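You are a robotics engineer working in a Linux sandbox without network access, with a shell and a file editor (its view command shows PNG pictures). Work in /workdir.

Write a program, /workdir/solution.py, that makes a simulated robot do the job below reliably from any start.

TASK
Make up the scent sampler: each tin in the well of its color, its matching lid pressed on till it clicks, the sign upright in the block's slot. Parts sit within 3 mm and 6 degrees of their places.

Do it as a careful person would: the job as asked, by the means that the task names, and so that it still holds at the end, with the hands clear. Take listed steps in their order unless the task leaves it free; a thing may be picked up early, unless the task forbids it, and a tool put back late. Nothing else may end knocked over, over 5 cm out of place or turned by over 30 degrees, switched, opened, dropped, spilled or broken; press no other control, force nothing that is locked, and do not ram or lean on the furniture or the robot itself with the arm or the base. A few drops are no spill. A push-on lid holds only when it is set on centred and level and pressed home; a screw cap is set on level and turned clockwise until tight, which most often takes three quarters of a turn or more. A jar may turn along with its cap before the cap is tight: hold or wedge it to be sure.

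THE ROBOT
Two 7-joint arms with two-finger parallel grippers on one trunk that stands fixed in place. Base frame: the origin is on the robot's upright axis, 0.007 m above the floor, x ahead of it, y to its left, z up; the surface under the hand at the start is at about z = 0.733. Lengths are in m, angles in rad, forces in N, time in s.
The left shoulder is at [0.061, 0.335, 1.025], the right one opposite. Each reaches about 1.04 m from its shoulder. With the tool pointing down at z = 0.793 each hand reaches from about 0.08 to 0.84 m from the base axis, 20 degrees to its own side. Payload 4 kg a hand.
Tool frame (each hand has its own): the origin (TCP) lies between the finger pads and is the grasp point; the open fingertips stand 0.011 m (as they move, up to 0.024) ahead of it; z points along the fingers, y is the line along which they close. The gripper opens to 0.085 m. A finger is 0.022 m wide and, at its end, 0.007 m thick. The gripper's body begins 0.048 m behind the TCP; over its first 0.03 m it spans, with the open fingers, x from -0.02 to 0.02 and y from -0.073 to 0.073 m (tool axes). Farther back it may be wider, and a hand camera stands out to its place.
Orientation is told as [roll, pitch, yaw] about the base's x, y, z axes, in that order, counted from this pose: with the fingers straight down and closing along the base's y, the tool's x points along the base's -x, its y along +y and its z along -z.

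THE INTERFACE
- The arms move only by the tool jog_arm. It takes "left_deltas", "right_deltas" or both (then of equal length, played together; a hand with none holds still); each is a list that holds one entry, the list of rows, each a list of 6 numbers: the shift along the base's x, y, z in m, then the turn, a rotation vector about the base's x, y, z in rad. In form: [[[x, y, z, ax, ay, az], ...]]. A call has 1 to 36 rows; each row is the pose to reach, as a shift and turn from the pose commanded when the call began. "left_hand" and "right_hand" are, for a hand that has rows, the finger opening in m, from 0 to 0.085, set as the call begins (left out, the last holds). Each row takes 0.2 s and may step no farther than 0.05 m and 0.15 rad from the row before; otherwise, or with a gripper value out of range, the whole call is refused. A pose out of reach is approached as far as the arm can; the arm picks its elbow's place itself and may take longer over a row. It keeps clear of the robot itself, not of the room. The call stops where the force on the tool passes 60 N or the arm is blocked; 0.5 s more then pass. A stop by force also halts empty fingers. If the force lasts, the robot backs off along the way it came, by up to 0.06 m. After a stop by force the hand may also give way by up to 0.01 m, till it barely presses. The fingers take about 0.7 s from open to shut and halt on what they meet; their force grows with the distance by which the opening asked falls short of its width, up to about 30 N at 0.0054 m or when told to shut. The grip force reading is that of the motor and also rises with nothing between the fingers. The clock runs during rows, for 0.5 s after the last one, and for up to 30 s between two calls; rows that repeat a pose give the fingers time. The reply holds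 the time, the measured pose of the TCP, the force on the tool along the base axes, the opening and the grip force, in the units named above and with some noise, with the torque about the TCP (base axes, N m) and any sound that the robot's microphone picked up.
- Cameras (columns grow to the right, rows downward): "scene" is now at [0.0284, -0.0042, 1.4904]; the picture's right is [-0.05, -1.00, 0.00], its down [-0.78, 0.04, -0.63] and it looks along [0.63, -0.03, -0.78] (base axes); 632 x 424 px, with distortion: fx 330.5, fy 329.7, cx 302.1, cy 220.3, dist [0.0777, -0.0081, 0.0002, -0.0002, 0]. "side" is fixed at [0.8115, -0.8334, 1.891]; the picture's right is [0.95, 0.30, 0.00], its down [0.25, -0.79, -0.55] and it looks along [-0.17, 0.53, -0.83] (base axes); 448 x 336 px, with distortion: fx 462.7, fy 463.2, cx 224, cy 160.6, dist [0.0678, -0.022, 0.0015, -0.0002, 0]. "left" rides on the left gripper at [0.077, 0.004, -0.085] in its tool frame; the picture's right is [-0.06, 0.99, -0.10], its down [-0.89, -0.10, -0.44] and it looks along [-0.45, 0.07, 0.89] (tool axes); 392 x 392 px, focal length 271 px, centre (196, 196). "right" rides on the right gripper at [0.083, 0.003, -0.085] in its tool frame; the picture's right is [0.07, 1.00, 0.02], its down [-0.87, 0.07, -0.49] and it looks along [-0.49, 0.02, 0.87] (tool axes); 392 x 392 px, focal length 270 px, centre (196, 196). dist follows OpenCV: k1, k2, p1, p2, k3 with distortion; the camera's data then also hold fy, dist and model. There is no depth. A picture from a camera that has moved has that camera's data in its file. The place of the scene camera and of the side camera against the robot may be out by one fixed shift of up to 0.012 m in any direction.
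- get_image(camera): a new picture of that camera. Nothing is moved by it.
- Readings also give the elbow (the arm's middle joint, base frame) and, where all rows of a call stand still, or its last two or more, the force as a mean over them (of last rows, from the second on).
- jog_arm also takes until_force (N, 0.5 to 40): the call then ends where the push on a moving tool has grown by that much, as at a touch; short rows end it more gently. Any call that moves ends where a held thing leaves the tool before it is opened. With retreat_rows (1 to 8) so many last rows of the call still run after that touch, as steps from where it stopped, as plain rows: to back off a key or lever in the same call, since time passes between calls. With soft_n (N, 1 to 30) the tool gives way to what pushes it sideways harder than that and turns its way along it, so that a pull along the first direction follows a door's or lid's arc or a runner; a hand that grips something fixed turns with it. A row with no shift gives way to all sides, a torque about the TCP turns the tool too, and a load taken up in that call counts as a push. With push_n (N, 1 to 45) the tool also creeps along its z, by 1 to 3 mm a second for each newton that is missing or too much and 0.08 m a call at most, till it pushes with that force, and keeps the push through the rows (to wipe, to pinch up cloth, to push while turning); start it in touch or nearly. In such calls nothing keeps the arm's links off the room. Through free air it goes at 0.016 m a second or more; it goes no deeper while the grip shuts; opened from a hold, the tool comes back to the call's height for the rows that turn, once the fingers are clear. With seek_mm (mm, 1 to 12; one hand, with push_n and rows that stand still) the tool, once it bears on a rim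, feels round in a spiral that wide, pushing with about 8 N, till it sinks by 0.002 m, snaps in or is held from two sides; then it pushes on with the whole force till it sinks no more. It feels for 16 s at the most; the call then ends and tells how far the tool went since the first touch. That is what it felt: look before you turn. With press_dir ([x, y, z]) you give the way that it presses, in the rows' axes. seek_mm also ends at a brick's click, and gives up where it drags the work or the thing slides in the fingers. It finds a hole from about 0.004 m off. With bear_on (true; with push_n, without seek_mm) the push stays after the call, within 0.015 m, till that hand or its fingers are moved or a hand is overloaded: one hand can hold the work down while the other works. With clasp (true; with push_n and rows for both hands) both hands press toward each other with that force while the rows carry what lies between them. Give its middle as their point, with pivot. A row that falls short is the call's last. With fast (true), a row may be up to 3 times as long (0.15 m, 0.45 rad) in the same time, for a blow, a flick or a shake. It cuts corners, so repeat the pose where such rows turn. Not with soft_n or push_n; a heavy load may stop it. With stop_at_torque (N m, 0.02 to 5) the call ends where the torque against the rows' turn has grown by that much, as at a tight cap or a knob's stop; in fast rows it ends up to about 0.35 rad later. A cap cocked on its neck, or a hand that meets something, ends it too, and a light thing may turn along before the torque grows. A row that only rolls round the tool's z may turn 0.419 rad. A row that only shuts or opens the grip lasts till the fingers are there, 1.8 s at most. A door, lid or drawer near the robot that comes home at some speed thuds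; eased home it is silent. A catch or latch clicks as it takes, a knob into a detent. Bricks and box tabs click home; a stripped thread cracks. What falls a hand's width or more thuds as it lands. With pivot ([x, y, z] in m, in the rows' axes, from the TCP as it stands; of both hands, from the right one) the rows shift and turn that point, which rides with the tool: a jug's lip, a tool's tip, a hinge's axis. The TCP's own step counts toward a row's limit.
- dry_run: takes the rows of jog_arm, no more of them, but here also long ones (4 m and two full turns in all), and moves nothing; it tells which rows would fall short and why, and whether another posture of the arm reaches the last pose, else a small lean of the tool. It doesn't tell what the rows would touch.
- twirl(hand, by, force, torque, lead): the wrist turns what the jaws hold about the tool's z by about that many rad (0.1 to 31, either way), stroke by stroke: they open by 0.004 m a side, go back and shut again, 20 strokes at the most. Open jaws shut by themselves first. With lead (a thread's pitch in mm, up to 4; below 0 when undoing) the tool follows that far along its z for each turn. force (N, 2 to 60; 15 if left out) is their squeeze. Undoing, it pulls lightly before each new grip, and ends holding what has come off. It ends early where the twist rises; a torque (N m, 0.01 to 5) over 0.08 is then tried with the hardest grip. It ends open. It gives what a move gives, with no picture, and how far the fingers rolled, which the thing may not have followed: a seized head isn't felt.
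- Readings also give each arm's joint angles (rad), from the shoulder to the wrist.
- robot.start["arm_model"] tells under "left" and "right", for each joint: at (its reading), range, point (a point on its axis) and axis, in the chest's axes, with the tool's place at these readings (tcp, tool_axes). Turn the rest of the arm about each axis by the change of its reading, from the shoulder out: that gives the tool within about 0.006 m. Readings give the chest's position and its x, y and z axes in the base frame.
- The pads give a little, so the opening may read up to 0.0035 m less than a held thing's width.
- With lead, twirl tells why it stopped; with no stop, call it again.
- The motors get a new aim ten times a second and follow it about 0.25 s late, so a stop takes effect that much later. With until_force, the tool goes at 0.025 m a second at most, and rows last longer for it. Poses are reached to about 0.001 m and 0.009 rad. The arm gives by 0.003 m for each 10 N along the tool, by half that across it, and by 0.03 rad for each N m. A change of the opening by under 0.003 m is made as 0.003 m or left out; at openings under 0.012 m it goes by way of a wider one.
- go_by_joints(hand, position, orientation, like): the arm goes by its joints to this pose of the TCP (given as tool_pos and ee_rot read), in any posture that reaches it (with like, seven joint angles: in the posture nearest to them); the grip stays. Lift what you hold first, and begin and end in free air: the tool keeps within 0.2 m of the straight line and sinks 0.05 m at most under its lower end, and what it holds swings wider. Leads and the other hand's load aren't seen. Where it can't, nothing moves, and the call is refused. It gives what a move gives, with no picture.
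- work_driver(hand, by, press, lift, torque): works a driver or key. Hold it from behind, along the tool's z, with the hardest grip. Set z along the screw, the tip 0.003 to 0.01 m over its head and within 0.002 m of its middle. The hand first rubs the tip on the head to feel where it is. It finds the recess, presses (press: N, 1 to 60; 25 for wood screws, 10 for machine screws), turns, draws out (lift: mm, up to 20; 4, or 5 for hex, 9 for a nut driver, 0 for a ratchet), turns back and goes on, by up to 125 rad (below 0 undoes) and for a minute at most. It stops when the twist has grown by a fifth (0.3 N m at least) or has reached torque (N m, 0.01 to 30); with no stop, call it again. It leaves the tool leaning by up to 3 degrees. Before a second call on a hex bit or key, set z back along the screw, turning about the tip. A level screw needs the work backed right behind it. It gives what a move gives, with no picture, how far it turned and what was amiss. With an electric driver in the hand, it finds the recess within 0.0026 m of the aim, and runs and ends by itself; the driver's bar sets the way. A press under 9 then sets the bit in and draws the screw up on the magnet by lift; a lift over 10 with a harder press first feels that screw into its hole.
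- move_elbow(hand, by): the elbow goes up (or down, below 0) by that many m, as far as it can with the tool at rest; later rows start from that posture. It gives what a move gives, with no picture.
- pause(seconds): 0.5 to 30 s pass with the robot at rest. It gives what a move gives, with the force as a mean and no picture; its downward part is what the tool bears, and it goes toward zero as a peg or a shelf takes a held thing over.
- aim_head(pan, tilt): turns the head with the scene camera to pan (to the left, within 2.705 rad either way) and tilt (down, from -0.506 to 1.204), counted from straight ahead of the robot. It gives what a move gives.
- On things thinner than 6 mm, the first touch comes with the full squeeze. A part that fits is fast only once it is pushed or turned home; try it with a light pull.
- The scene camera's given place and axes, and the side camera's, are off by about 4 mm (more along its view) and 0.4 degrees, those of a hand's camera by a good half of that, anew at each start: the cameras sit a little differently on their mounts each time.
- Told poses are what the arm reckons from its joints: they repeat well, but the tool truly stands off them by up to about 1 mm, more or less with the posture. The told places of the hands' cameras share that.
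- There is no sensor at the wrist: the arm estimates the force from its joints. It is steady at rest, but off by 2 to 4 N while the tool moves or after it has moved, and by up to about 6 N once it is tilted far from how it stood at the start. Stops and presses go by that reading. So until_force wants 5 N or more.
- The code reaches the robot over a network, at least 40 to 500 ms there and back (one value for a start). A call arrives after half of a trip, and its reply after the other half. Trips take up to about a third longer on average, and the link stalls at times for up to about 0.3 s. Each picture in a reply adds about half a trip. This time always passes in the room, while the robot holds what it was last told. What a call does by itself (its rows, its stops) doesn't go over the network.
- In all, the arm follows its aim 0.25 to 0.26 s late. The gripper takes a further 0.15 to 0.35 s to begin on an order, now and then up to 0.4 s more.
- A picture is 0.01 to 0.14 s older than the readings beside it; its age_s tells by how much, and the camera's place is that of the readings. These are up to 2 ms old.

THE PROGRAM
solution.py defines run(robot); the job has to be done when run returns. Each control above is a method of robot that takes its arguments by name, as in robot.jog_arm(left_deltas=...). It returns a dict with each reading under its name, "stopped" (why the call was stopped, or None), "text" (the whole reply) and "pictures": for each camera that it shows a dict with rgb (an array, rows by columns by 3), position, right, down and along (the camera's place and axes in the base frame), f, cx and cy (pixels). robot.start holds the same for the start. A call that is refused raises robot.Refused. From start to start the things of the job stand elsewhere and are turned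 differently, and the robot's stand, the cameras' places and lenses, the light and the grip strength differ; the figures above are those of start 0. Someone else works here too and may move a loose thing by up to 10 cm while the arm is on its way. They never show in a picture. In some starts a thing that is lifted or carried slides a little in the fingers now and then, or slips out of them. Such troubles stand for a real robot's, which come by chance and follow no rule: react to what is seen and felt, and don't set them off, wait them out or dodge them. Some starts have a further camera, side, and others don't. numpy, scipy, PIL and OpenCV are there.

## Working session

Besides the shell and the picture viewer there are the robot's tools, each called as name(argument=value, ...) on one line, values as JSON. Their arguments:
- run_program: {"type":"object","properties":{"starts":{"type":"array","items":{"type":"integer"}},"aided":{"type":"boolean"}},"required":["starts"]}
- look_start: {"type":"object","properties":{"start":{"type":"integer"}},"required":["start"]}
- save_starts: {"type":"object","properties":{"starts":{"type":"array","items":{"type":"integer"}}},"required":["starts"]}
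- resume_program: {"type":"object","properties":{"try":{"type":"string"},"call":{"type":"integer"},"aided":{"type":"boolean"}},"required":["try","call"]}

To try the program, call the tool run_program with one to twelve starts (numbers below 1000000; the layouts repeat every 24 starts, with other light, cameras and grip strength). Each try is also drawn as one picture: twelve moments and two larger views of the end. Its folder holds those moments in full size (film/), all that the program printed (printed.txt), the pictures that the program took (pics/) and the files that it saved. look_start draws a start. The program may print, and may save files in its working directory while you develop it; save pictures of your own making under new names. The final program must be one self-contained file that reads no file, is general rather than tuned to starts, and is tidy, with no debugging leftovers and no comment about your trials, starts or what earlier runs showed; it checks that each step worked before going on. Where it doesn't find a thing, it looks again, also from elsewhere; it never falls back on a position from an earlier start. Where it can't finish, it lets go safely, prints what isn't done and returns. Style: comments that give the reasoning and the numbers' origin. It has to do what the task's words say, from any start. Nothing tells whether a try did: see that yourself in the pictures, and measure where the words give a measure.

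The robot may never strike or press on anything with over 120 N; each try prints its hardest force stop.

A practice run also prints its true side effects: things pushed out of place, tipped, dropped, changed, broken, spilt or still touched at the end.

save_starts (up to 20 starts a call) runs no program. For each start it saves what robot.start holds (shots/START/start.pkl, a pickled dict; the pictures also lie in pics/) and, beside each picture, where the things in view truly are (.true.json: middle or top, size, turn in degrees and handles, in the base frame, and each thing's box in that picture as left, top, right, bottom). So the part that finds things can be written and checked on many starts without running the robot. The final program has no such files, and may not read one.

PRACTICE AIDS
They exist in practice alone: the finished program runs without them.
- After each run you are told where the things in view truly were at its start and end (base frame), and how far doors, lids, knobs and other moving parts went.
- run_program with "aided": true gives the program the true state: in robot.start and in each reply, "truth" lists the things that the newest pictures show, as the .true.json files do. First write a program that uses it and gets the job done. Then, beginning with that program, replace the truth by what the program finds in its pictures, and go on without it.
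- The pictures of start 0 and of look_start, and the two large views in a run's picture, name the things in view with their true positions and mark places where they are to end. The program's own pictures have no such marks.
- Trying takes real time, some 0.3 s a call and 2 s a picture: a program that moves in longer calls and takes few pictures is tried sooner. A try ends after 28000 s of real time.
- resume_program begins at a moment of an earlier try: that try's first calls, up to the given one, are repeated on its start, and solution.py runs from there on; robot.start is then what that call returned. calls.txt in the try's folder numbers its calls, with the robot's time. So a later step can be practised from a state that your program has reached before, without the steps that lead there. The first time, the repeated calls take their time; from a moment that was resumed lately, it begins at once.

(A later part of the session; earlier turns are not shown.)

View /workdir/tmp/z.png

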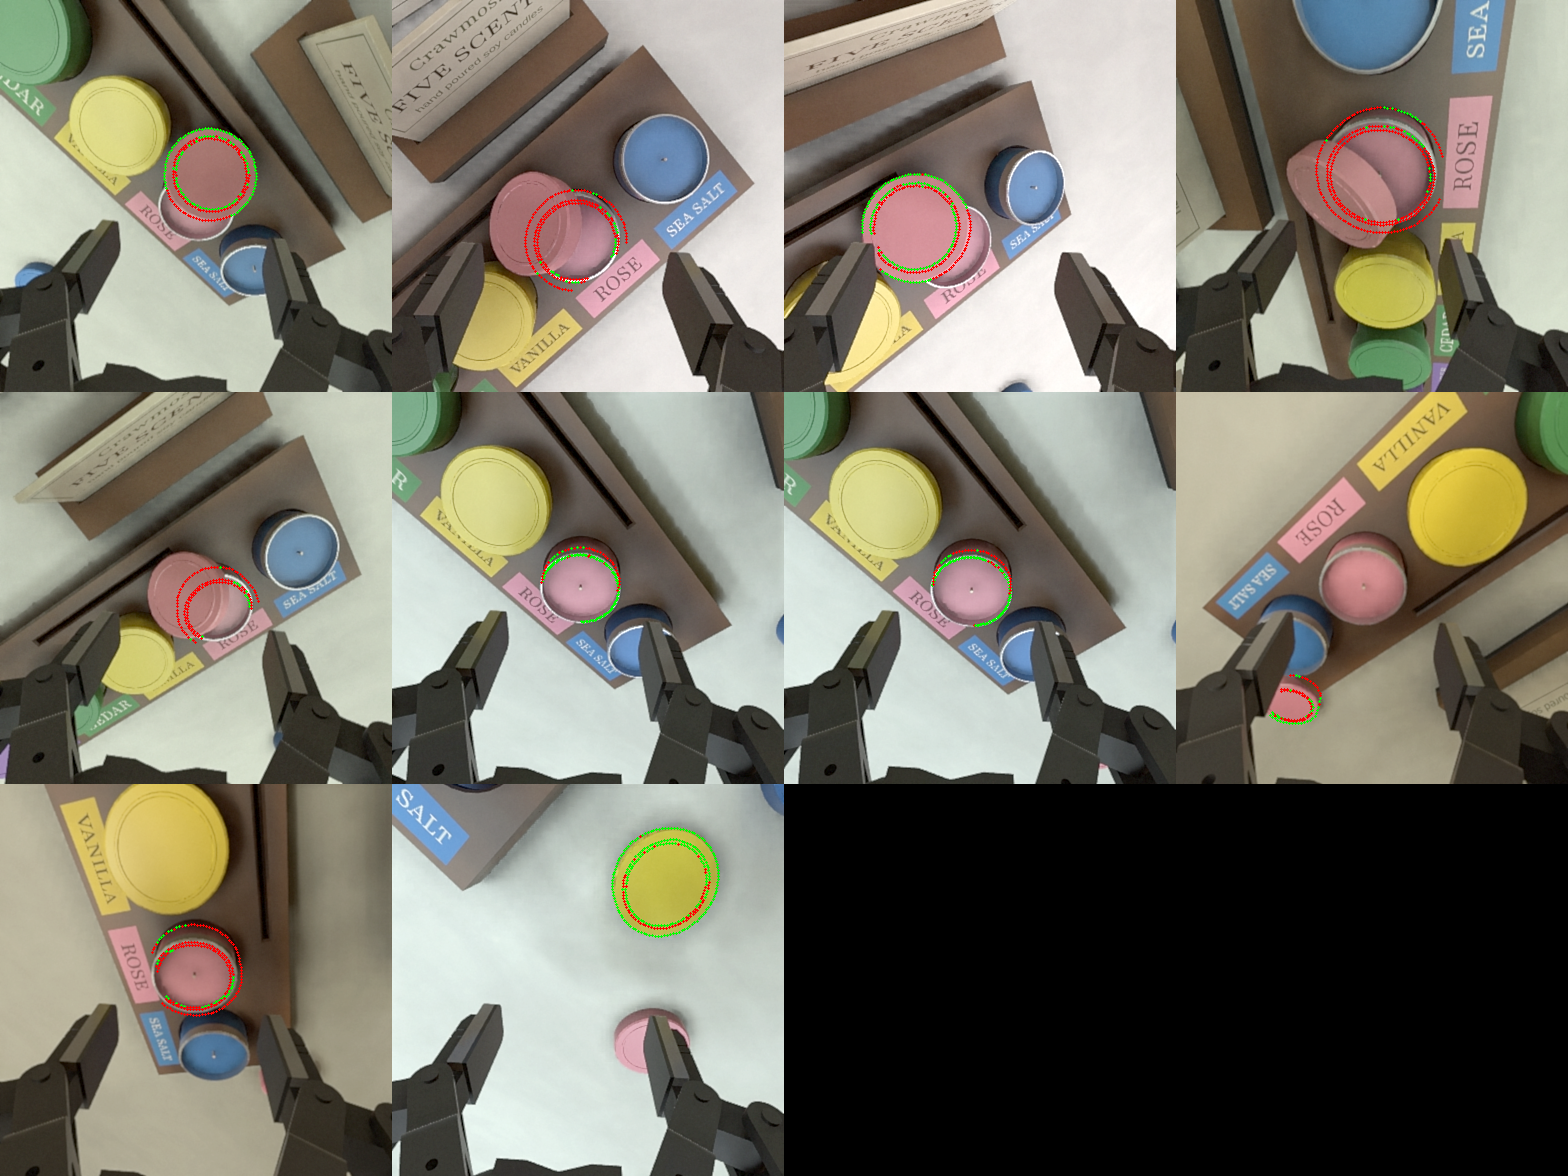

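```bash
cd /workdir && ls && wc -l src/* && cat build.sh && cat src/a_geom.py src/b_see.py
```

```text
base.py
build.sh
data.py
ds.py
ed.py
lib.py
pics
rect.py
runs
sheet.py
shots
solution.py
src
start0
summ.py
t_app.py
t_blk.py
t_blob.py
t_bundle.py
t_cal.py
t_col.py
t_held.py
t_leaf.py
t_mul.py
t_pad.py
t_rad.py
t_sc.py
t_sg.py
t_shape.py
t_survey.py
t_var.py
t_zoom.py
tmp
tr.sh
  164 src/a_geom.py
  180 src/b_find.py
  269 src/b_see.py
  165 src/c_hand.py
  176 src/d_bench.py
  125 src/e_plan.py
  376 src/f_job.py
  159 src/x_aided.py
   45 src/z_debug.py
 1659 total
#!/bin/bash
cd /workdir
if [ "$1" = final ]; then cat src/a_geom.py src/b_see.py src/b_find.py src/c_hand.py src/d_bench.py src/e_plan.py src/f_job.py | grep -v '^ *dbg(' > solution.py
else cat src/a_geom.py src/b_see.py src/b_find.py src/c_hand.py src/d_bench.py src/e_plan.py src/f_job.py $1 src/z_debug.py > solution.py; fi
python3 -c "exec(open('solution.py').read())" && wc -l solution.py
"""Make up the scent sampler: tins into their wells, lids pressed on, the sign into the slot.

The head camera gives a rough plan of the table.  Every grasp and every placing is then measured
from close by with the hand's camera, by fitting the outlines of a small model to the picture, and
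is checked by the grip's width, by the depth at which the part comes to rest, by the lid's click
and by another look.  Lengths are in m, angles in rad, forces in N.
"""
import copy
from collections import Counter, namedtuple
from dataclasses import dataclass, field
from itertools import product

import cv2
import numpy as np
from scipy import ndimage
from scipy.spatial import cKDTree
from scipy.spatial.transform import Rotation

COLOURS = ("purple", "green", "yellow", "pink", "blue")

# The kit's proportions, measured from pictures.  All its parts share one scale, which is found anew.
BLOCK = np.array([0.344, 0.112, 0.026])
WELL_PITCH, WELL_Y, SLOT_Y = 0.066, -0.002, 0.043
LABEL_Y, LABEL = -0.0432, (0.0564, 0.0184)
RADIUS = {"tin": 0.0245, "lid": 0.0268}
HEIGHT = {"tin": 0.036, "lid": 0.0122, "sign": 0.085}
SINK = {"tin": 0.012, "lid": 0.0103, "sign": 0.012}  # how far each goes into or over its seat
TIN_WALL, TIN_BAND = 0.0012, 0.009  # the rim's thickness; the height of the bare band below it
TIN_RIM = 0.02365  # the radius at which the rim gleams
BEAD, BEAD_RISE = (0.0206, 0.0221), 0.0007  # the ring embossed on a lid: its radii and its height
SIGN = np.array([0.12, 0.003, HEIGHT["sign"]])
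REST, REST_FLOOR = np.array([0.144, 0.05, 0.02]), 0.006  # the stand in which the sign waits
LEAFLET = np.array([0.42, 0.151, 0.265])  # width, how far its top leans back, height
PRINT = LEAFLET * [(-0.5, 0.07, 0.07), (0.5, 0.07, 0.07), (0.5, 1, 1), (-0.5, 1, 1)]  # its pictures

TABLE = 0.74  # a first guess at its height, good to a centimetre; a fingertip then feels for it
UP = np.array([0.0, 0.0, 1.0])


class Thing(namedtuple("Thing", "kind colour", defaults=[""])):
    def __str__(self):
        return f"the {self.colour} {self.kind}".replace("  ", " ")


THE_BLOCK, THE_SIGN, THE_REST, THE_LEAFLET = map(Thing, ("block", "sign", "rest", "leaflet"))


class Trouble(Exception):
    """A step did not work; the caller looks again and has another go."""


# ---------------------------------------------------------------------------------- geometry

def turn(roll=0.0, pitch=0.0, yaw=0.0):
    return Rotation.from_euler("xyz", [roll, pitch, yaw]).as_matrix()


def wrap(angle):
    return (angle + np.pi) % (2 * np.pi) - np.pi


def unit(v):
    return v / np.maximum(np.linalg.norm(v, axis=-1, keepdims=True), 1e-12)


@dataclass
class Pose:
    """A frame.  A part's has its origin in the middle of its underside and z up.  A hand's has
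    its origin at the TCP, z toward the wrist, y along the jaws' travel and the camera at -x."""
    p: np.ndarray
    R: np.ndarray = field(default_factory=lambda: np.eye(3))

    def __call__(self, points):
        return np.asarray(points) @ self.R.T + self.p

    def __matmul__(self, other):
        return Pose(self(other.p), self.R @ other.R)

    def inverse(self):
        return Pose(-self.p @ self.R, self.R.T)

    def shifted(self, by):
        return Pose(self.p + by, self.R)

    def backed(self, by):
        return self.shifted(by * self.R[:, 2])

    def close_to(self, other):
        return np.allclose(self.p, other.p, atol=0.002) and np.allclose(self.R, other.R, atol=0.01)

    @property
    def angles(self):
        R = self.R
        return np.arctan2([R[2, 1], -R[2, 0], R[1, 0]], [R[2, 2], np.hypot(*R[2, 1:]), R[0, 0]])

    @property
    def yaw(self):
        return np.arctan2(-self.R[0, 1], self.R[1, 1])

    @property
    def tilt(self):
        return np.arccos(np.clip(self.R[2, 2], -1, 1))


def ring(radius, z, n):
    a = np.arange(n) * 2 * np.pi / n
    return np.c_[radius * np.cos(a), radius * np.sin(a), np.full(n, z)]


def box_points(size, step=0.007):
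    """Points over the top and sides of a box that stands on its frame's origin."""
    axes = [np.linspace(-s / 2, s / 2, int(np.ceil(s / step)) + 1) for s in size]
    grid = np.stack(np.meshgrid(*axes), -1).reshape(-1, 3)
    outside = (np.abs(grid[:, :2]) > size[:2] / 2 - 1e-6).any(1) | (grid[:, 2] > size[2] / 2 - 1e-6)
    return grid[outside] + UP * size[2] / 2


def part_points(kind, scale):
    """Points over a thing's surface, in its own frame, for judging clearances."""
    if kind in RADIUS:
        r, h = RADIUS[kind], HEIGHT[kind]
        return scale * np.vstack([ring(r, 0, 24), ring(r, h / 2, 24), ring(r, h, 24),
                                  ring(r / 2, h, 10)])
    if kind == "leaflet":
        x, t = np.meshgrid(np.linspace(-0.5, 0.5, 44), np.linspace(0, 1, 28))
        return scale * LEAFLET * np.c_[x.ravel(), t.ravel(), t.ravel()]
    return box_points(scale * {"block": BLOCK, "sign": SIGN, "rest": REST}[kind])


def tip_reach(opening):
    """How far the fingertips stand beyond the TCP: the linkage swings them out as it shuts."""
    return np.interp(opening, [0, 0.015, 0.03, 0.045, 0.055, 0.07, 0.0853],
                     [0.0238, 0.024, 0.0234, 0.0216, 0.0198, 0.0162, 0.0106])


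def hand_boxes(opening):
    """The hand as boxes (middle, half size) in its frame, a little generous above the pads."""
    tip, w = -tip_reach(opening), opening / 2
    spans = [(-0.038, 0.038, -0.075, 0.075, tip + 0.075, 0.13),  # knuckles and palm
             (-0.020, 0.020, -w - 0.04, w + 0.04, tip + 0.055, tip + 0.075),  # finger links
             (-0.048, 0.048, -0.048, 0.048, 0.12, 0.33),  # wrist
             (-0.085, 0.0, -0.05, 0.05, 0.125, 0.18),  # the wrist's sensor housing
             (-0.112, -0.03, -0.024, 0.024, 0.068, 0.125)]  # camera and bracket
    for side in (-1, 1):
        for half_x, thick, low, high in ((0.011, 0.008, 0, 0.014), (0.011, 0.014, 0.014, 0.036),
                                         (0.018, 0.03, 0.036, 0.055)):
            y = sorted((side * w, side * (w + thick)))
            spans.append((-half_x, half_x, y[0], y[1], tip + low, tip + high))
    spans = np.array(spans).reshape(-1, 3, 2)
    return spans.mean(2), np.ptp(spans, axis=2) / 2


def clearance(pose, boxes, points):
    """The least distance between boxes that ride on a pose and a cloud of points."""
    if not len(points):
        return 1.0
    local = pose.inverse()(points)
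    gap = np.maximum(np.abs(local[:, None] - boxes[0]) - boxes[1], 0)
    return np.sqrt((gap ** 2).sum(2).min())



def lowest(pose, boxes):
    return (pose(boxes[0])[:, 2] - boxes[1] @ np.abs(pose.R[2])).min()

# ------------------------------------------------------------------------------------ seeing

# Hue, its half range (degrees) and least saturation, once the table top is balanced to white.
TINTS = {"purple": (266, 24, 0.2), "green": (128, 45, 0.17), "yellow": (53, 16, 0.33),
         "pink": (337, 24, 0.17), "blue": (212, 24, 0.25), "wood": (19, 21, 0.17)}


def ramp(value, middle, width):
    return np.clip(0.5 + (value - middle) / width, 0, 1)


def table_white(rgb):
    """The table's colour: the brighter half of the pixels that are nearly grey."""
    pixels = rgb[::2, ::2].reshape(-1, 3).astype(np.float32)
    saturation = 1 - pixels.min(1) / np.maximum(pixels.max(1), 1)
    pale = pixels[(saturation <= max(0.33, np.percentile(saturation, 25)))]
    pale = pale[pale.sum(1) >= 0.5 * np.percentile(pale.sum(1), 95)]
    return np.median(pale[pale.sum(1) >= np.median(pale.sum(1))], axis=0)


def camera_pose(picture):
    axes = np.column_stack([picture["right"], picture["down"], picture["along"]])
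    return Pose(np.array(picture["position"]), Rotation.from_matrix(axes).as_matrix())


class View:
    """A picture with its camera, and for each pixel how much it looks like each material."""

    def __init__(self, picture, camera, white):
        self.picture, self.camera = picture, camera
        self.rgb = picture["rgb"].astype(np.float32) / white
        hue, sat, value = cv2.split(cv2.cvtColor(cv2.GaussianBlur(self.rgb, (0, 0), 0.7),
                                                 cv2.COLOR_RGB2HSV))
        self.saturation, self.maps = sat, {}
        for name, (middle, half, least) in TINTS.items():
            off = np.abs((hue - middle + 180) % 360 - 180)
            self.maps[name] = ramp(-off, -half, 8) * ramp(sat, least, 0.14)
        for name in COLOURS:  # the hue of what is nearly black is only noise
            self.maps[name] *= ramp(value * sat, 0.05, 0.04)
        self.maps["wood"] *= ramp(-value, -0.68, 0.15)
        self.maps["paint"] = np.max([self.maps[name] for name in COLOURS], axis=0)
        self.maps["dull"] = ramp(-value, -0.75, 0.15) * (1 - self.maps["paint"])  # wood, sheen and all
        self.maps["pale"] = ramp(-sat, -0.24, 0.12) * ramp(value, 0.36, 0.14)
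        self.maps["dark"] = ramp(-value, -0.45, 0.3)
        self.hidden = np.zeros(value.shape, np.uint8)

    def project(self, points):
        """Pixel indices (column, row) of points in the base frame."""
        local, lens = self.camera.inverse()(points), self.picture
        xy = local[..., :2] / np.maximum(local[..., 2:], 0.01)
        if lens.get("dist") is not None:
            k1, k2, p1, p2, k3 = lens["dist"]
            x, y, r = xy[..., 0], xy[..., 1], np.minimum((xy ** 2).sum(-1), 4)
            gain = 1 + r * (k1 + r * (k2 + r * k3))
            xy = np.stack([x * gain + 2 * p1 * x * y + p2 * (r + 2 * x * x),
                           y * gain + 2 * p2 * x * y + p1 * (r + 2 * y * y)], -1)
        return xy * (lens["f"], lens.get("fy", lens["f"])) + (lens["cx"] - 0.5, lens["cy"] - 0.5)

    def point_at(self, pixel, height):
        """The point at a given height that shows at a pixel."""
        lens = self.picture
        matrix = np.array([[lens["f"], 0, lens["cx"] - 0.5],
                           [0, lens.get("fy", lens["f"]), lens["cy"] - 0.5], [0, 0, 1]])
        xy = cv2.undistortPoints(np.array([[pixel]], float), matrix, np.array(lens.get("dist", [0.0] * 5)))
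        ray = self.camera.R @ np.r_[xy.ravel(), 1]
        return self.camera.p + ray * (height - self.camera.p[2]) / min(ray[2], -0.01)

    def in_front(self, corners):
        """The corners of that part of a convex body which lies in front of the lens."""
        depth = self.camera.inverse()(corners)[:, 2] - 0.03
        cuts = [a + (b - a) * da / (da - db)
                for a, da in zip(corners[depth > 0], depth[depth > 0])
                for b, db in zip(corners[depth <= 0], depth[depth <= 0])]
        return np.vstack([corners[depth > 0], *cuts])

    def sample(self, image, pixels, beyond=0.0):
        image = self.maps[image] if isinstance(image, str) else image
        return ndimage.map_coordinates(image, [pixels[..., 1], pixels[..., 0]], order=1,
                                       cval=beyond, output=np.float32)

    def sees(self, pixels):
        return self.sample(self.hidden, pixels, beyond=1) == 0

    def cover(self, corners, grow=0):
        """The mask of the pixels that a convex body covers."""
        mask, corners = np.zeros_like(self.hidden), self.in_front(corners)
        if len(corners):
            hull = cv2.convexHull(np.round(self.project(corners) * 16).astype(np.int32))
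            cv2.fillConvexPoly(mask, hull, 1, shift=4)
        return cv2.dilate(mask, np.ones((2 * grow + 1,) * 2, np.uint8))

    def hide(self, corners, grow=2):
        self.hidden = self.hidden | self.cover(corners, grow)

    def copy(self):
        """The same view, in which more can be hidden without that touching this one."""
        return copy.copy(self)


def box(size, foot=(0, 0, 0)):
    """The corners of a box, given the middle of its underside."""
    return np.array([(x, y, z) for x in (-0.5, 0.5) for y in (-0.5, 0.5) for z in (0, 1)]) * size + foot


def drum(radius, low, high):
    return np.vstack([ring(radius, low, 40), ring(radius, high, 40)])


def well(index):
    """The middle of a well's floor in the block's frame."""
    return np.array([(index - 2) * WELL_PITCH, WELL_Y, BLOCK[2] - SINK["tin"]])


def label(index):
    return np.array([(index - 2) * WELL_PITCH, LABEL_Y, BLOCK[2]])


def body(kind):
    """The corners of a thing's convex hull."""
    if kind in RADIUS:
        return drum(RADIUS[kind], 0, HEIGHT[kind])
    if kind == "leaflet":
        return LEAFLET * [(-0.5, 0, 0), (0.5, 0, 0), (0.5, 1, 1), (-0.5, 1, 1)]
    return box({"block": BLOCK, "sign": SIGN, "rest": REST}[kind])


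# What a thing looks like is a list of convex shapes, from front to back, each with the material
# inside and outside its outline (None: anything but the other one).  Some outlines need no material:
# a "gleam" or a "groove" is a thin bright or dark line, and "light" is brighter than its background.
REST_SHAPES = [(body("rest"), "wood", "pale")]
LEAFLET_SHAPES = [(body("leaflet"), "pale", None)]
SIGN_TOP = [(box(SIGN * (1, 1, 0), SIGN * UP), "light", None)]
SIGN_END = [(box((0.001, SIGN[1], 0), (0.0005 - SIGN[0] / 2, 0, SIGN[2])), "light", None)]


def block_shapes(colours):
    """Only its labels: the outer edges would be confused with their shadows."""
    return [(box((*LABEL, 0), label(i)), colour, None) for i, colour in enumerate(colours)]


def part_shapes(part):
    if part.kind == "tin":  # from above its glossy wall mirrors the table: only the top is crisp
        r, h = RADIUS["tin"], HEIGHT["tin"]
        return [(ring(r - TIN_WALL, h, 40), part.colour, None), (ring(TIN_RIM, h, 40), "gleam", None),
                (ring(r, h - TIN_BAND, 40), None, part.colour)]
    return [*[(ring(r, HEIGHT["lid"] + BEAD_RISE, 40), "groove", None) for r in BEAD],
            (body("lid"), part.colour, None)]


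def pad_shapes(opening):
    """The finger pads: 22 by 37.5 by 6.3 mm, the corners at the tip rounded by 4 mm."""
    a = np.linspace(0, np.pi / 2, 5)
    x, z = np.r_[0.007 + 0.004 * np.sin(a), 0.011], np.r_[0.004 - 0.004 * np.cos(a), 0.0375]
    face = np.c_[np.r_[x, -x], np.zeros(12), np.r_[z, z] - tip_reach(opening)]
    return [(np.vstack([face + (0, side * (opening / 2 + y), 0) for y in (0, 0.0063)]), "dark", None)
            for side in (-1, 1)]


def outline(view, corners, spacing=3.0):
    """Points along a convex body's outline, with the outward normals in the picture."""
    corners = view.in_front(corners)
    if not len(corners):
        return np.zeros((0, 3)), np.zeros((0, 2))
    pixels = view.project(corners)
    order = cv2.convexHull(pixels.astype(np.float32), returnPoints=False).ravel()
    order = np.r_[order, order[0]]
    sides = np.diff(pixels[order], axis=0)
    run = np.r_[0, np.cumsum(np.linalg.norm(sides, axis=1) + 1e-6)]
    at = (np.arange(n := max(int(run[-1] / spacing), 24)) + 0.5) * run[-1] / n
    i = np.searchsorted(run, at) - 1
    share = (at - run[i]) / (run[i + 1] - run[i])
    depth = view.camera.inverse()(corners)[:, 2]  # even steps in the picture, not in space
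    a, b = ((1 - share) / depth[order[i]])[:, None], (share / depth[order[i + 1]])[:, None]
    points = (corners[order[i]] * a + corners[order[i + 1]] * b) / (a + b)
    normals = unit(sides[i, ::-1] * (1, -1))
    away = ((view.project(points) - pixels[order[:-1]].mean(0)) * normals).sum(1)
    return points, normals * np.where(away < 0, -1, 1)[:, None]


def scan(view, pixels, normals, inside, outside, reach):
    """For every half pixel along each normal: how sharp an edge the picture has there, and how well
    the materials two pixels to either side agree with the model."""
    line = pixels[:, None] + np.arange(-reach - 2, reach + 2.01, 0.5)[:, None] * normals[:, None]
    rgb = np.stack([view.sample(view.rgb[..., c], line) for c in range(3)], -1)
    within = without = view.sees(line)
    shade = np.log(rgb.mean(2) + 0.1) * (-0.5 if inside == "groove" else 0.5)
    if inside in ("gleam", "groove"):
        sharpness = np.maximum(shade[:, 4:-4] - np.maximum(shade[:, :-8], shade[:, 8:]), 0)
    elif inside == "light":
        sharpness = np.maximum((rgb[:, 3:-5] - rgb[:, 5:-3]).mean(2), 0)
    else:
        like = view.sample(inside, line) if inside else 1 - view.sample(outside, line)
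        within, without = within * like, without * (view.sample(outside, line) if outside else 1 - like)
        sharpness = np.linalg.norm(rgb[:, 5:-3] - rgb[:, 3:-5], axis=2)
    return sharpness, within[:, :-8] * without[:, 8:]


def scan_model(view, shapes, pose, scale, reach):
    """The outline points that are in sight (on the model), their normals and their scans, and how
    many points there are in all."""
    found, total, in_front = [], 0, np.zeros_like(view.hidden)
    for corners, inside, outside in shapes:
        points, normals = outline(view, pose(corners * scale))
        pixels = view.project(points)
        keep = view.sees(pixels) & (view.sample(in_front, pixels + 2 * normals) == 0)
        found.append((pose.inverse()(points[keep]) / scale, normals[keep],
                      *scan(view, pixels[keep], normals[keep], inside, outside, reach)))
        in_front |= view.cover(pose(corners * scale))
        total += len(points)
    return *map(np.vstack, zip(*found)), total


def best_edges(sharpness, match, reach):
    """Which scans cross an edge that stands out of the grain, and where, to a fraction of a pixel."""
    steps, rows = np.arange(-reach, reach + 0.01, 0.5), np.arange(len(match))
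    best = np.argmax(sharpness * match * np.exp(-0.5 * (steps / reach) ** 2), axis=1)
    near = np.clip(best[:, None] + np.arange(-2, 3), 0, len(steps) - 1)
    weight = sharpness[rows[:, None], near] ** 2 + 1e-9
    return ((match[rows, best] > 0.3) & (sharpness[rows, best] > 0.02),
            (steps[near] * weight).sum(1) / weight.sum(1))


def vote(sharpness, match, slopes, spread):
    """Of many random changes to the unknowns, the one that brings most of the outline onto edges."""
    changes = np.random.default_rng(0).normal(size=(4000, slopes.shape[1]))
    changes *= spread * np.linspace(0, 1.5, len(changes))[:, None] ** 0.5
    worth = ndimage.maximum_filter1d(match * sharpness / (sharpness + 0.04), 3)
    worth = np.pad(ndimage.gaussian_filter1d(worth, 2), ((0, 0), (1, 1)))
    at = np.clip(np.rint(2 * changes @ slopes.T).astype(int) + worth.shape[1] // 2, 0, worth.shape[1] - 1)
    return changes[np.argmax(worth[np.arange(len(worth)), at].mean(1) - 0.004 * (changes ** 2).sum(1))]


def nudge(change):
    return Pose(change[:3], turn(*change[3:6]))


def fit(view, shapes, pose, scale, doubt, reaches=(16, 6, 3, 2)):
    """Move a model till its outlines lie on a picture's edges.  `doubt` is how far it may be out
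    along and about its x, y and z, then in scale.  Each round scans `reach` pixels to either side:
    wide ones by vote, which stray edges can't mislead, narrow ones by least squares.
    Gives the pose, the scale and the share of the outline in sight that ends up on an edge."""
    axes = np.diag(np.array(doubt, float))[np.flatnonzero(doubt)]
    x, share = np.zeros(len(axes)), 0.0

    def changed(x):
        return pose @ nudge(x @ axes), scale * (1 + (x @ axes)[6])

    def places(x):
        at, size = changed(x)
        return (view.project(at(points * size)) * normals).sum(1)

    for reach in reaches:
        points, normals, sharpness, match, total = scan_model(view, shapes, *changed(x), reach)
        if len(points) <= total / 8:
            return pose, scale, 0.0
        slopes = np.column_stack([(places(x + 0.01 * e) - places(x)) / 0.01 for e in np.eye(len(x))])
        if reach > 3:
            x = x + vote(sharpness, match, slopes, reach / reaches[0])
            continue
        found, offsets = best_edges(sharpness, match, reach)
        step = np.zeros(len(x))
        for _ in range(4):
            # Far edges count little.  Neighbouring points share their errors, so that each is
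            # worth about as much as a measurement to one pixel.
            weighted = slopes.T * found / (1 + ((slopes @ step - offsets) / (0.3 * reach)) ** 2)
            step = np.linalg.solve(weighted @ slopes + np.eye(len(x)), weighted @ offsets - x)
        x, share = x + step, np.mean(found & (np.abs(slopes @ step - offsets) < 1.2))
    return *changed(x), share
```

```bash
cd /workdir && cat src/b_find.py src/c_hand.py
```

```text
# ----------------------------------------------------------------------------------- finding

def lattice(xs, ys, zs):
    return np.stack(np.meshgrid(xs, ys, zs), -1).reshape(-1, 3)


def around(point, reach, step):
    offsets = np.arange(-reach, reach + 1e-6, step)
    return point + lattice(offsets, offsets, 0)


def probes_of(kind, wells):
    """Groups of points on and beside a big thing, each with a material that must (True) or must
    not (False) show there.  They keep some 5 mm off the edges, so that a coarse search will do."""
    if kind == "block":
        xs, top = np.arange(-2, 3) * WELL_PITCH, BLOCK[2]
        return [(lattice(np.linspace(-0.16, 0.16, 8), (0.036, 0.049), top), "wood", True),
                (lattice(xs, WELL_Y, top - 0.005), "paint", True),
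                *[(lattice((x - 0.015, x + 0.015), LABEL_Y, top), colour, True)
                  for x, colour in zip(xs, wells)],
                (lattice(np.arange(-2.5, 3) * WELL_PITCH, (-0.024, 0.02), top), "dull", True),
                (lattice(xs, (-0.085, 0.07), top), "pale", True),
                (lattice((-0.19, 0.19), (-0.03, 0, 0.03), top), "pale", True)]
    if kind == "leaflet":  # its upper edges stand out against the room, and it has printed pictures
        xs, up = np.linspace(-0.47, 0.47, 8), np.array([0.75, 0.85, 0.95])
        groups = [(lattice(xs, 1.04, 0), "pale", False), (lattice(xs, 0.96, 0), "pale", True),
                  (lattice((-0.53, 0.53), up, 0), "pale", False),
                  (lattice((-0.48, 0.48), up, 0), "pale", True),
                  (lattice(xs, (0.05, 0.5), 0), "pale", True),
                  (lattice((-0.36, -0.27, -0.05, 0.05, 0.27, 0.36), (0.2, 0.63), 0), "pale", False)]
        return [(LEAFLET * points[:, [0, 1, 1]], *looks) for points, *looks in groups]
    xs, top = np.linspace(-0.064, 0.064, 7), REST[2]  # the rest, seen from its -y side or from above
    return [(lattice(xs, -0.016, top), "wood", True), (lattice(xs, -0.022, top - 0.006), "wood", True),
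            (lattice((-0.066, 0.066), (-0.01, 0.01), top), "wood", True),
            (lattice((-0.084, 0.084), (-0.016, 0, 0.016), top / 2), "wood", False),
            (lattice(xs, -0.034, 0), "wood", False), (lattice(xs, 0.036, top), "pale", True),
            (lattice(0.8 * xs, 0, (0.045, 0.075)), "pale", True)]


def likeness(view, probes, places, yaw, scale):
    """From 0 to 1, how well the picture agrees with a thing standing at each of these places."""
    total, alive = np.zeros(len(places)), np.arange(len(places))
    for n, (points, material, wanted) in enumerate(probes, 1):
        pixels = view.project(places[alive, None] + scale * points @ turn(yaw=yaw).T)
        agrees = np.abs(view.sample(material, pixels) - (not wanted))
        total[alive] += np.where(view.sees(pixels), agrees, 0.5).mean(1)
        alive = alive[total[alive] > 0.5 * n]
    return total / len(probes)


def search(view, probes, places, scales):
    """The likeliest pose of a big thing, first coarsely and then finely, with its scale and score."""
    def ranked(places, yaws):
        scores = [(likeness(view, probes, places, yaw, s), yaw, s) for yaw in yaws for s in scales]
        return sorted(((Pose(places[score.argmax()], turn(yaw=yaw)), s, score.max())
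                       for score, yaw, s in scores), key=lambda found: -found[2])

    return max((ranked(around(pose.p, 0.015, 0.003), pose.yaw + np.radians(np.arange(-6, 7, 2)))[0]
                for pose, _, _ in ranked(places, np.radians(np.arange(0, 360, 8)))[:4]),
               key=lambda found: found[2])


def blobs(view, colour, gap):
    """Masks of the patches of one colour, each filled out to its convex hull.  Patches less than
    `gap` pixels apart, like a tin's mouth and wall, count as one; thin fringes don't count."""
    mask = ((view.maps[colour] > 0.4) & (view.hidden == 0)).astype(np.uint8)
    mask = cv2.morphologyEx(mask, cv2.MORPH_OPEN, cv2.getStructuringElement(cv2.MORPH_CROSS, (3, 3)))
    kernel = np.ones((gap, gap), np.uint8)
    labels = cv2.connectedComponents(cv2.dilate(mask, kernel))[1] * mask
    hulls = [cv2.convexHull(np.argwhere(labels == i)[:, ::-1])
             for i in np.unique(labels[cv2.erode(mask, kernel) > 0])]
    return [cv2.fillConvexPoly(np.zeros_like(mask), hull, 1) > 0 for hull in hulls]


def overlap(view, blob, corners):
    """How much of a blob and a body's picture is common to both."""
    cover, seen = view.cover(corners) > 0, view.hidden == 0
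    return (blob & cover & seen).sum() / ((blob | cover) & seen).sum()


def middle_height(kind, R):
    """How high the middle of a tin or lid is when it rests, turned by R, on a level floor."""
    return HEIGHT[kind] / 2 * abs(R[2, 2]) + RADIUS[kind] * np.hypot(R[0, 2], R[1, 2])


def pose_at(view, blob, kind, R, floor, scale):
    """Where a tin or lid that rests at height `floor` would show as this blob."""
    middle = view.point_at(np.argwhere(blob).mean(0)[::-1], floor + scale * middle_height(kind, R))
    return Pose(middle, R).backed(-scale * HEIGHT[kind] / 2)


def spot_parts(view, colour, kinds, table, scale):
    """Rough poses of a colour's loose parts in the head camera's picture.  They are the blobs that
    have the right size and table all round; of two, the lid is the one without a pale band."""
    found = []
    for blob in blobs(view, colour, 5):
        poses = {kind: pose_at(view, blob, kind, np.eye(3), table, scale) for kind in RADIUS}
        fits = {kind: overlap(view, blob, poses[kind](scale * body(kind))) for kind in RADIUS}
        rim = view.project(poses["lid"](ring(0.06, 0, 24)))
        on_table = np.where(view.sample(view.hidden, rim) > 0, 1, view.sample("pale", rim)).mean()
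        saturation = view.saturation[ndimage.binary_erosion(blob, iterations=2)]
        evenness = np.percentile(saturation, 10) / np.percentile(saturation, 80)
        if np.linalg.norm(poses["lid"].p[:2]) < 1.15 and max(fits.values()) * on_table > 0.42:
            found.append((max(fits.values()) * on_table, fits["lid"] * evenness, poses))
    found = sorted(sorted(found, key=lambda f: -f[0])[:len(kinds)], key=lambda f: f[1])
    if len(found) == 1 and found[0][1] > 0.63:  # tins come to about 0.4, lids to about 0.8
        kinds = kinds[-1:]
    return {Thing(kind, colour): f[2][kind] for kind, f in zip(kinds, found)}


def fit_standing(view, part, pose, scale, doubt):
    """Fit a tin or lid that is the right way up: the matched share, nil where the top has another
    colour, and the pose."""
    pose, _, share = fit(view, part_shapes(part), pose, scale, doubt)
    top = view.project(pose(scale * ring(0.012, HEIGHT[part.kind], 12)))
    return share * (view.sample(part.colour, top).mean() > 0.4), pose


def fit_sign(view, pose, scale, along, across):
    """Seen from above, the sign is a bright strip on dark wood: its sides place it across, then its
    -x end places it along, if that is in sight.  None where there is no such strip."""
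    pose, _, share = fit(view, SIGN_TOP, pose, scale, (0, across, 0, 0, 0, 0.01, 0), (30, 6, 3, 2))
    moved, _, end = fit(view, SIGN_END, pose, scale, (along, 0, 0, 0, 0, 0, 0))
    dbg("SIGN", share, end)
    return None if share < 0.35 else moved if end > 0.3 else pose


def fit_lying(view, tin, pose, scale):
    """Fit a tin on its side.  Its open end is where the bare rim makes an edge beyond the paint."""
    r, h = RADIUS["tin"], HEIGHT["tin"]
    looks_in = unit(pose.inverse()(view.camera.p) - UP * h)[2] > 0.3
    shapes = part_shapes(tin) * int(looks_in) + [(drum(r, 0, h - TIN_BAND), tin.colour, None)]
    pose, _, share = fit(view, shapes, pose, scale, (0, 0.01, 0.01, 0.3, 0, 0, 0), (12, 6, 4, 2))
    points, _ = outline(view, pose(scale * body("tin")))
    rim = view.project(points[pose.inverse()(points)[:, 2] > 0.95 * h * scale])
    contrast = ndimage.gaussian_gradient_magnitude(view.rgb.mean(2), 1.5)
    return share * ramp(view.sample(contrast, rim).mean(), 0, 0.04), pose


def locate_part(view, part, last, table, scale):
    """The pose of a tin or lid in a hand's picture, or None.  It is sought where it was last, then
    standing anywhere on the table, then in whatever way a fall may have left it.  A true fit
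    matches some 0.7 of the outline, a false one under 0.3; the freer ones bear a handicap."""
    patches = blobs(view, part.colour, 13)

    def guesses(tips, floors):
        for blob, tip, floor in product(patches, np.radians(tips), floors):
            for yaw in np.radians(np.arange(0, 360, 30 if tip else 360)):
                pose = pose_at(view, blob, part.kind, turn(0, tip, yaw), table + floor * scale, scale)
                if overlap(view, blob, pose(scale * body(part.kind))) > 0.45:
                    yield pose

    def unmoved():
        if last and last.tilt < 0.1:
            raised = last.p[2] > table + 0.006
            pose = Pose(np.r_[last.p[:2], last.p[2] if raised else table])
            yield fit_standing(view, part, pose, scale, (0.005, 0.005, 0.002 * raised, 0, 0, 0, 0))

    def moved():
        for pose in guesses([0], [0]):
            yield fit_standing(view, part, pose, scale, (0.005, 0.005, 0, 0, 0, 0, 0))

    def fallen():
        for pose in guesses([0, 25], [0, BLOCK[2], 0.04]):
            for _ in range(2):
                share, pose = fit_standing(view, part, pose, scale, (0.004, 0.004, 0.004, 0.1, 0.1, 0, 0))
            if pose(scale * body(part.kind))[:, 2].min() > table - 0.004:
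                yield share - 0.1, pose
        for pose in guesses([90] * (part.kind == "tin"), [0]):
            share, pose = fit_lying(view, part, pose, scale)
            yield share - 0.25, pose

    best = (0.38, None)
    for fits in (unmoved, moved, fallen):
        if best[0] < 0.55:
            best = max([best, *fits()], key=lambda found: found[0])
            dbg("LOCATE", fits.__name__, best[0])
    return best[1]


# ------------------------------------------------------------------------------------- hands

class Hand:
    """One arm with its camera.  It keeps the commanded pose, since jog_arm counts from that."""

    # Nearer than this to the shoulder's upright axis, the wrist would bring the upper arm upright,
    # where the arm can fold over into a posture from which it reaches little.
    NEAREST = 0.31

    def __init__(self, robot, side):
        self.robot, self.side, self.reply = robot, side, robot.start
        model = robot.start["arm_model"][side]
        joints = np.array(model["point"])
        self.shoulder = joints[1] + robot.start["chest position"]
        self.upper, self.fore = np.linalg.norm(joints[[3, 5]] - joints[[1, 3]], axis=1)
        self.length = np.linalg.norm(model["tcp"] - joints[5])
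        self.span = self.upper + self.fore - 0.008  # with the elbow still bent by 0.3 rad
        self.roll_sign = np.sign(model["axis"][6][2])
        self.bracket = self.pose.inverse() @ camera_pose(robot.start["pictures"][side])
        self.mount = self.white = None  # the camera's true place on the hand, and its colour cast
        self.clicked = False
        self.take_aim_from_readings(trust=10)

    def read(self, name):
        return self.reply[f"{self.side}_{name}"]

    @property
    def pose(self):
        return Pose(np.array(self.read("tool_pos")), turn(*self.read("ee_rot")))

    @property
    def width(self):
        return self.read("width")

    def take_aim_from_readings(self, trust):
        """`trust` is how many later readings this one is worth."""
        self.aim, self.trust = self.pose, trust
        guess = self.bearing(self.aim) + np.pi + self.roll_sign * self.read("joint angles")[6]
        self.yaw = guess + wrap(self.aim.angles[2] - guess)

    def wrist(self, pose):
        return pose.backed(self.length).p - self.shoulder

    def bearing(self, pose):
        return np.arctan2(*self.wrist(pose)[1::-1])

    def unwrapped(self, pose):
        """The last joint has its two ends where the camera faces the shoulder, that is where the
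        yaw equals the arm's bearing.  Counting the yaw from there keeps every turn off the ends."""
        bearing = self.bearing(pose)
        return bearing + (pose.angles[2] - bearing) % (2 * np.pi)

    def slack(self, pose):
        """How much reach is to spare at a pose, with the elbow up; below zero where the arm cannot
        take it.  Of the wrist's joints, 0.1 rad counts as 2 mm."""
        wrist = self.wrist(pose)
        span, out = np.linalg.norm(wrist), unit(wrist)
        cos = np.clip((span ** 2 + self.fore ** 2 - self.upper ** 2) / (2 * span * self.fore), -1, 1)
        elbow = (unit(UP - out * out[2]) * np.sqrt(1 - cos ** 2) - out * cos) @ pose.R
        bend = np.arccos(np.clip(elbow[2], -1, 1))  # straight it is singular; it stops at 2.04 rad
        roll = min(abs(np.arctan2(elbow[1], -elbow[0])), abs(wrap(pose.angles[2] - self.bearing(pose))))
        return min(self.span - span, np.hypot(*wrist[:2]) - self.NEAREST,
                   0.02 * min(roll - 0.55, bend - 0.25, 1.85 - bend))

    def within_reach(self, pose, tuck=0.0):
        """The pose, moved toward or from the shoulder as far as it must be and `tuck` farther in."""
        wrist = self.wrist(pose)
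        out, far = np.hypot(*wrist[:2]), np.sqrt(self.span ** 2 - wrist[2] ** 2)
        return pose.shifted(unit(wrist * (1, 1, 0)) * (max(min(out, far) - tuck, self.NEAREST) - out))

    def sweep(self, start, goal, step, yaws=None):
        """Poses along a move, within a row's limits of 0.05 m and 0.15 rad.  The wrist swings round
        the shoulder, and so stays within reach; a short or upright move comes out straight."""
        ends = [np.r_[np.hypot(*self.wrist(q)[:2]), self.bearing(q), q.p[2], q.angles[:2], yaw]
                for q, yaw in zip((start, goal), yaws or map(self.unwrapped, (start, goal)))]

        def poses(rows):
            for out, bearing, z, *angles in np.linspace(*ends, rows + 1):
                wrist = Pose(self.shoulder + turn(yaw=bearing)[:, 0] * out, turn(*angles))
                yield Pose(np.r_[wrist.backed(-self.length).p[:2], z], wrist.R)

        pace = 4 * np.linalg.norm(np.diff([q.p for q in poses(4)], axis=0), axis=1).max()
        return list(poses(int(np.ceil(max(pace / step, np.abs(ends[1] - ends[0])[3:].sum() / 0.14, 1)))))[1:]

    def move(self, goal, step=0.045, opening=None, touch=None):
        """Go to a pose, by `step` a row.  With `touch` (N) it ends early at that force, and then
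        returns True."""
        start, goal_yaw = self.aim, self.unwrapped(goal)
        if np.allclose(goal.R, start.R, atol=0.05) and np.allclose(goal.p, start.p, atol=0.1):
            goal_yaw = self.yaw + wrap(goal_yaw - self.yaw)
        poses = self.sweep(start, goal, step, (self.yaw, goal_yaw))
        options = {} if touch is None else {"until_force": touch}
        if opening is not None:
            options[self.side + "_hand"] = float(np.clip(opening, 0, 0.085))
        # A call has 36 rows at most, and a rotation vector has to stay under half a turn.
        per_call = 36 if abs(goal_yaw - self.yaw) < 2 else 21
        for first in range(0, len(poses), per_call):
            part = poses[first:first + per_call]
            rows = [np.r_[q.p - self.aim.p, Rotation.from_matrix(q.R @ self.aim.R.T).as_rotvec()]
                    for q in part]
            self.reply = self.robot.jog_arm(
                **{self.side + "_deltas": [np.array(rows).tolist()]}, **options)
            self.listen(self.reply)
            self.aim, self.yaw = part[-1], goal_yaw
            stopped = self.reply["stopped"] or ""
            if touch is not None and "as much as was asked" in stopped:
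                # The robot leaves its aim on the line, as far along as the tool got.
                along = unit(goal.p - start.p)
                self.aim = Pose(start.p + along * ((self.pose.p - start.p) @ along), goal.R)
                return True
            miss = self.aim.inverse() @ self.pose
            astray = np.linalg.norm(miss.p) > 0.0025
            if stopped or astray and "out of reach" in self.reply["text"]:
                self.take_aim_from_readings(trust=1)
                raise Trouble(f"the {self.side} arm {stopped or 'fell short'}")
            if astray:  # held far off its aim, the robot counts on from where the tool is
                self.trust = 0
            if touch is None:
                # Readings scatter round the commanded pose by a millimetre: their mean finds it.
                self.trust = min(self.trust + 1, 10)
                self.aim = self.aim @ nudge(np.r_[miss.p, miss.angles] / self.trust)
        return False

    def grip(self, opening):
        self.move(self.aim, opening=opening)

    def push(self, by, force, step=0.0015):
        """Go down slowly till the hand bears on something with that force; False if it doesn't."""
        return self.move(self.aim.shifted(-UP * by), step, touch=force)

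    def listen(self, reply):
        self.clicked |= any(line.startswith("heard") and ("snap" in line or "click" in line)
                            for line in reply["text"].split("\n"))

    def picture(self):
        reply = self.robot.get_image(camera=self.side)
        self.listen(reply)
        return reply["pictures"][self.side]

    def look(self):
        """A new view, and the hand's pose for it: the arm may have settled since the last move."""
        picture = self.picture()
        pose = camera_pose(picture) @ self.bracket.inverse()
        return View(picture, pose @ self.mount, self.white), pose

    def hide_fingers(self, view, pose):
        for middle, half in zip(*hand_boxes(self.width)):
            if middle[1]:
                view.hide(pose(box(2 * half, middle - UP * half[2])))
        return view

    def calibration(self):
        """The camera sits some millimetres off its told place.  The open pads, seen against the
        bare table, are where they are known to be, and so show where it truly is.  Gives how
        clearly they showed, that place and the table's colour."""
        picture, width = self.picture(), self.width
        view = View(picture, self.bracket, white := table_white(picture["rgb"]))
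        for side in (-1, 1):  # the linkage behind and above each pad is dark, too
            view.hide(box((0.024, 0.03, 0.05), (0, side * (width / 2 + 0.021), 0.003 - tip_reach(width))))
            view.hide(box((0.03, 0.04, 0.03), (0, side * (width / 2 + 0.015), 0.034 - tip_reach(width))))
        pads, _, share = fit(view, pad_shapes(width), Pose(np.zeros(3)), 1, (0.003, 0.003, 0.003, 0, 0, 0, 0))
        dbg("PADS", self.side, pads.p * 1e3, share)
        return share, pads.inverse() @ self.bracket, white
```

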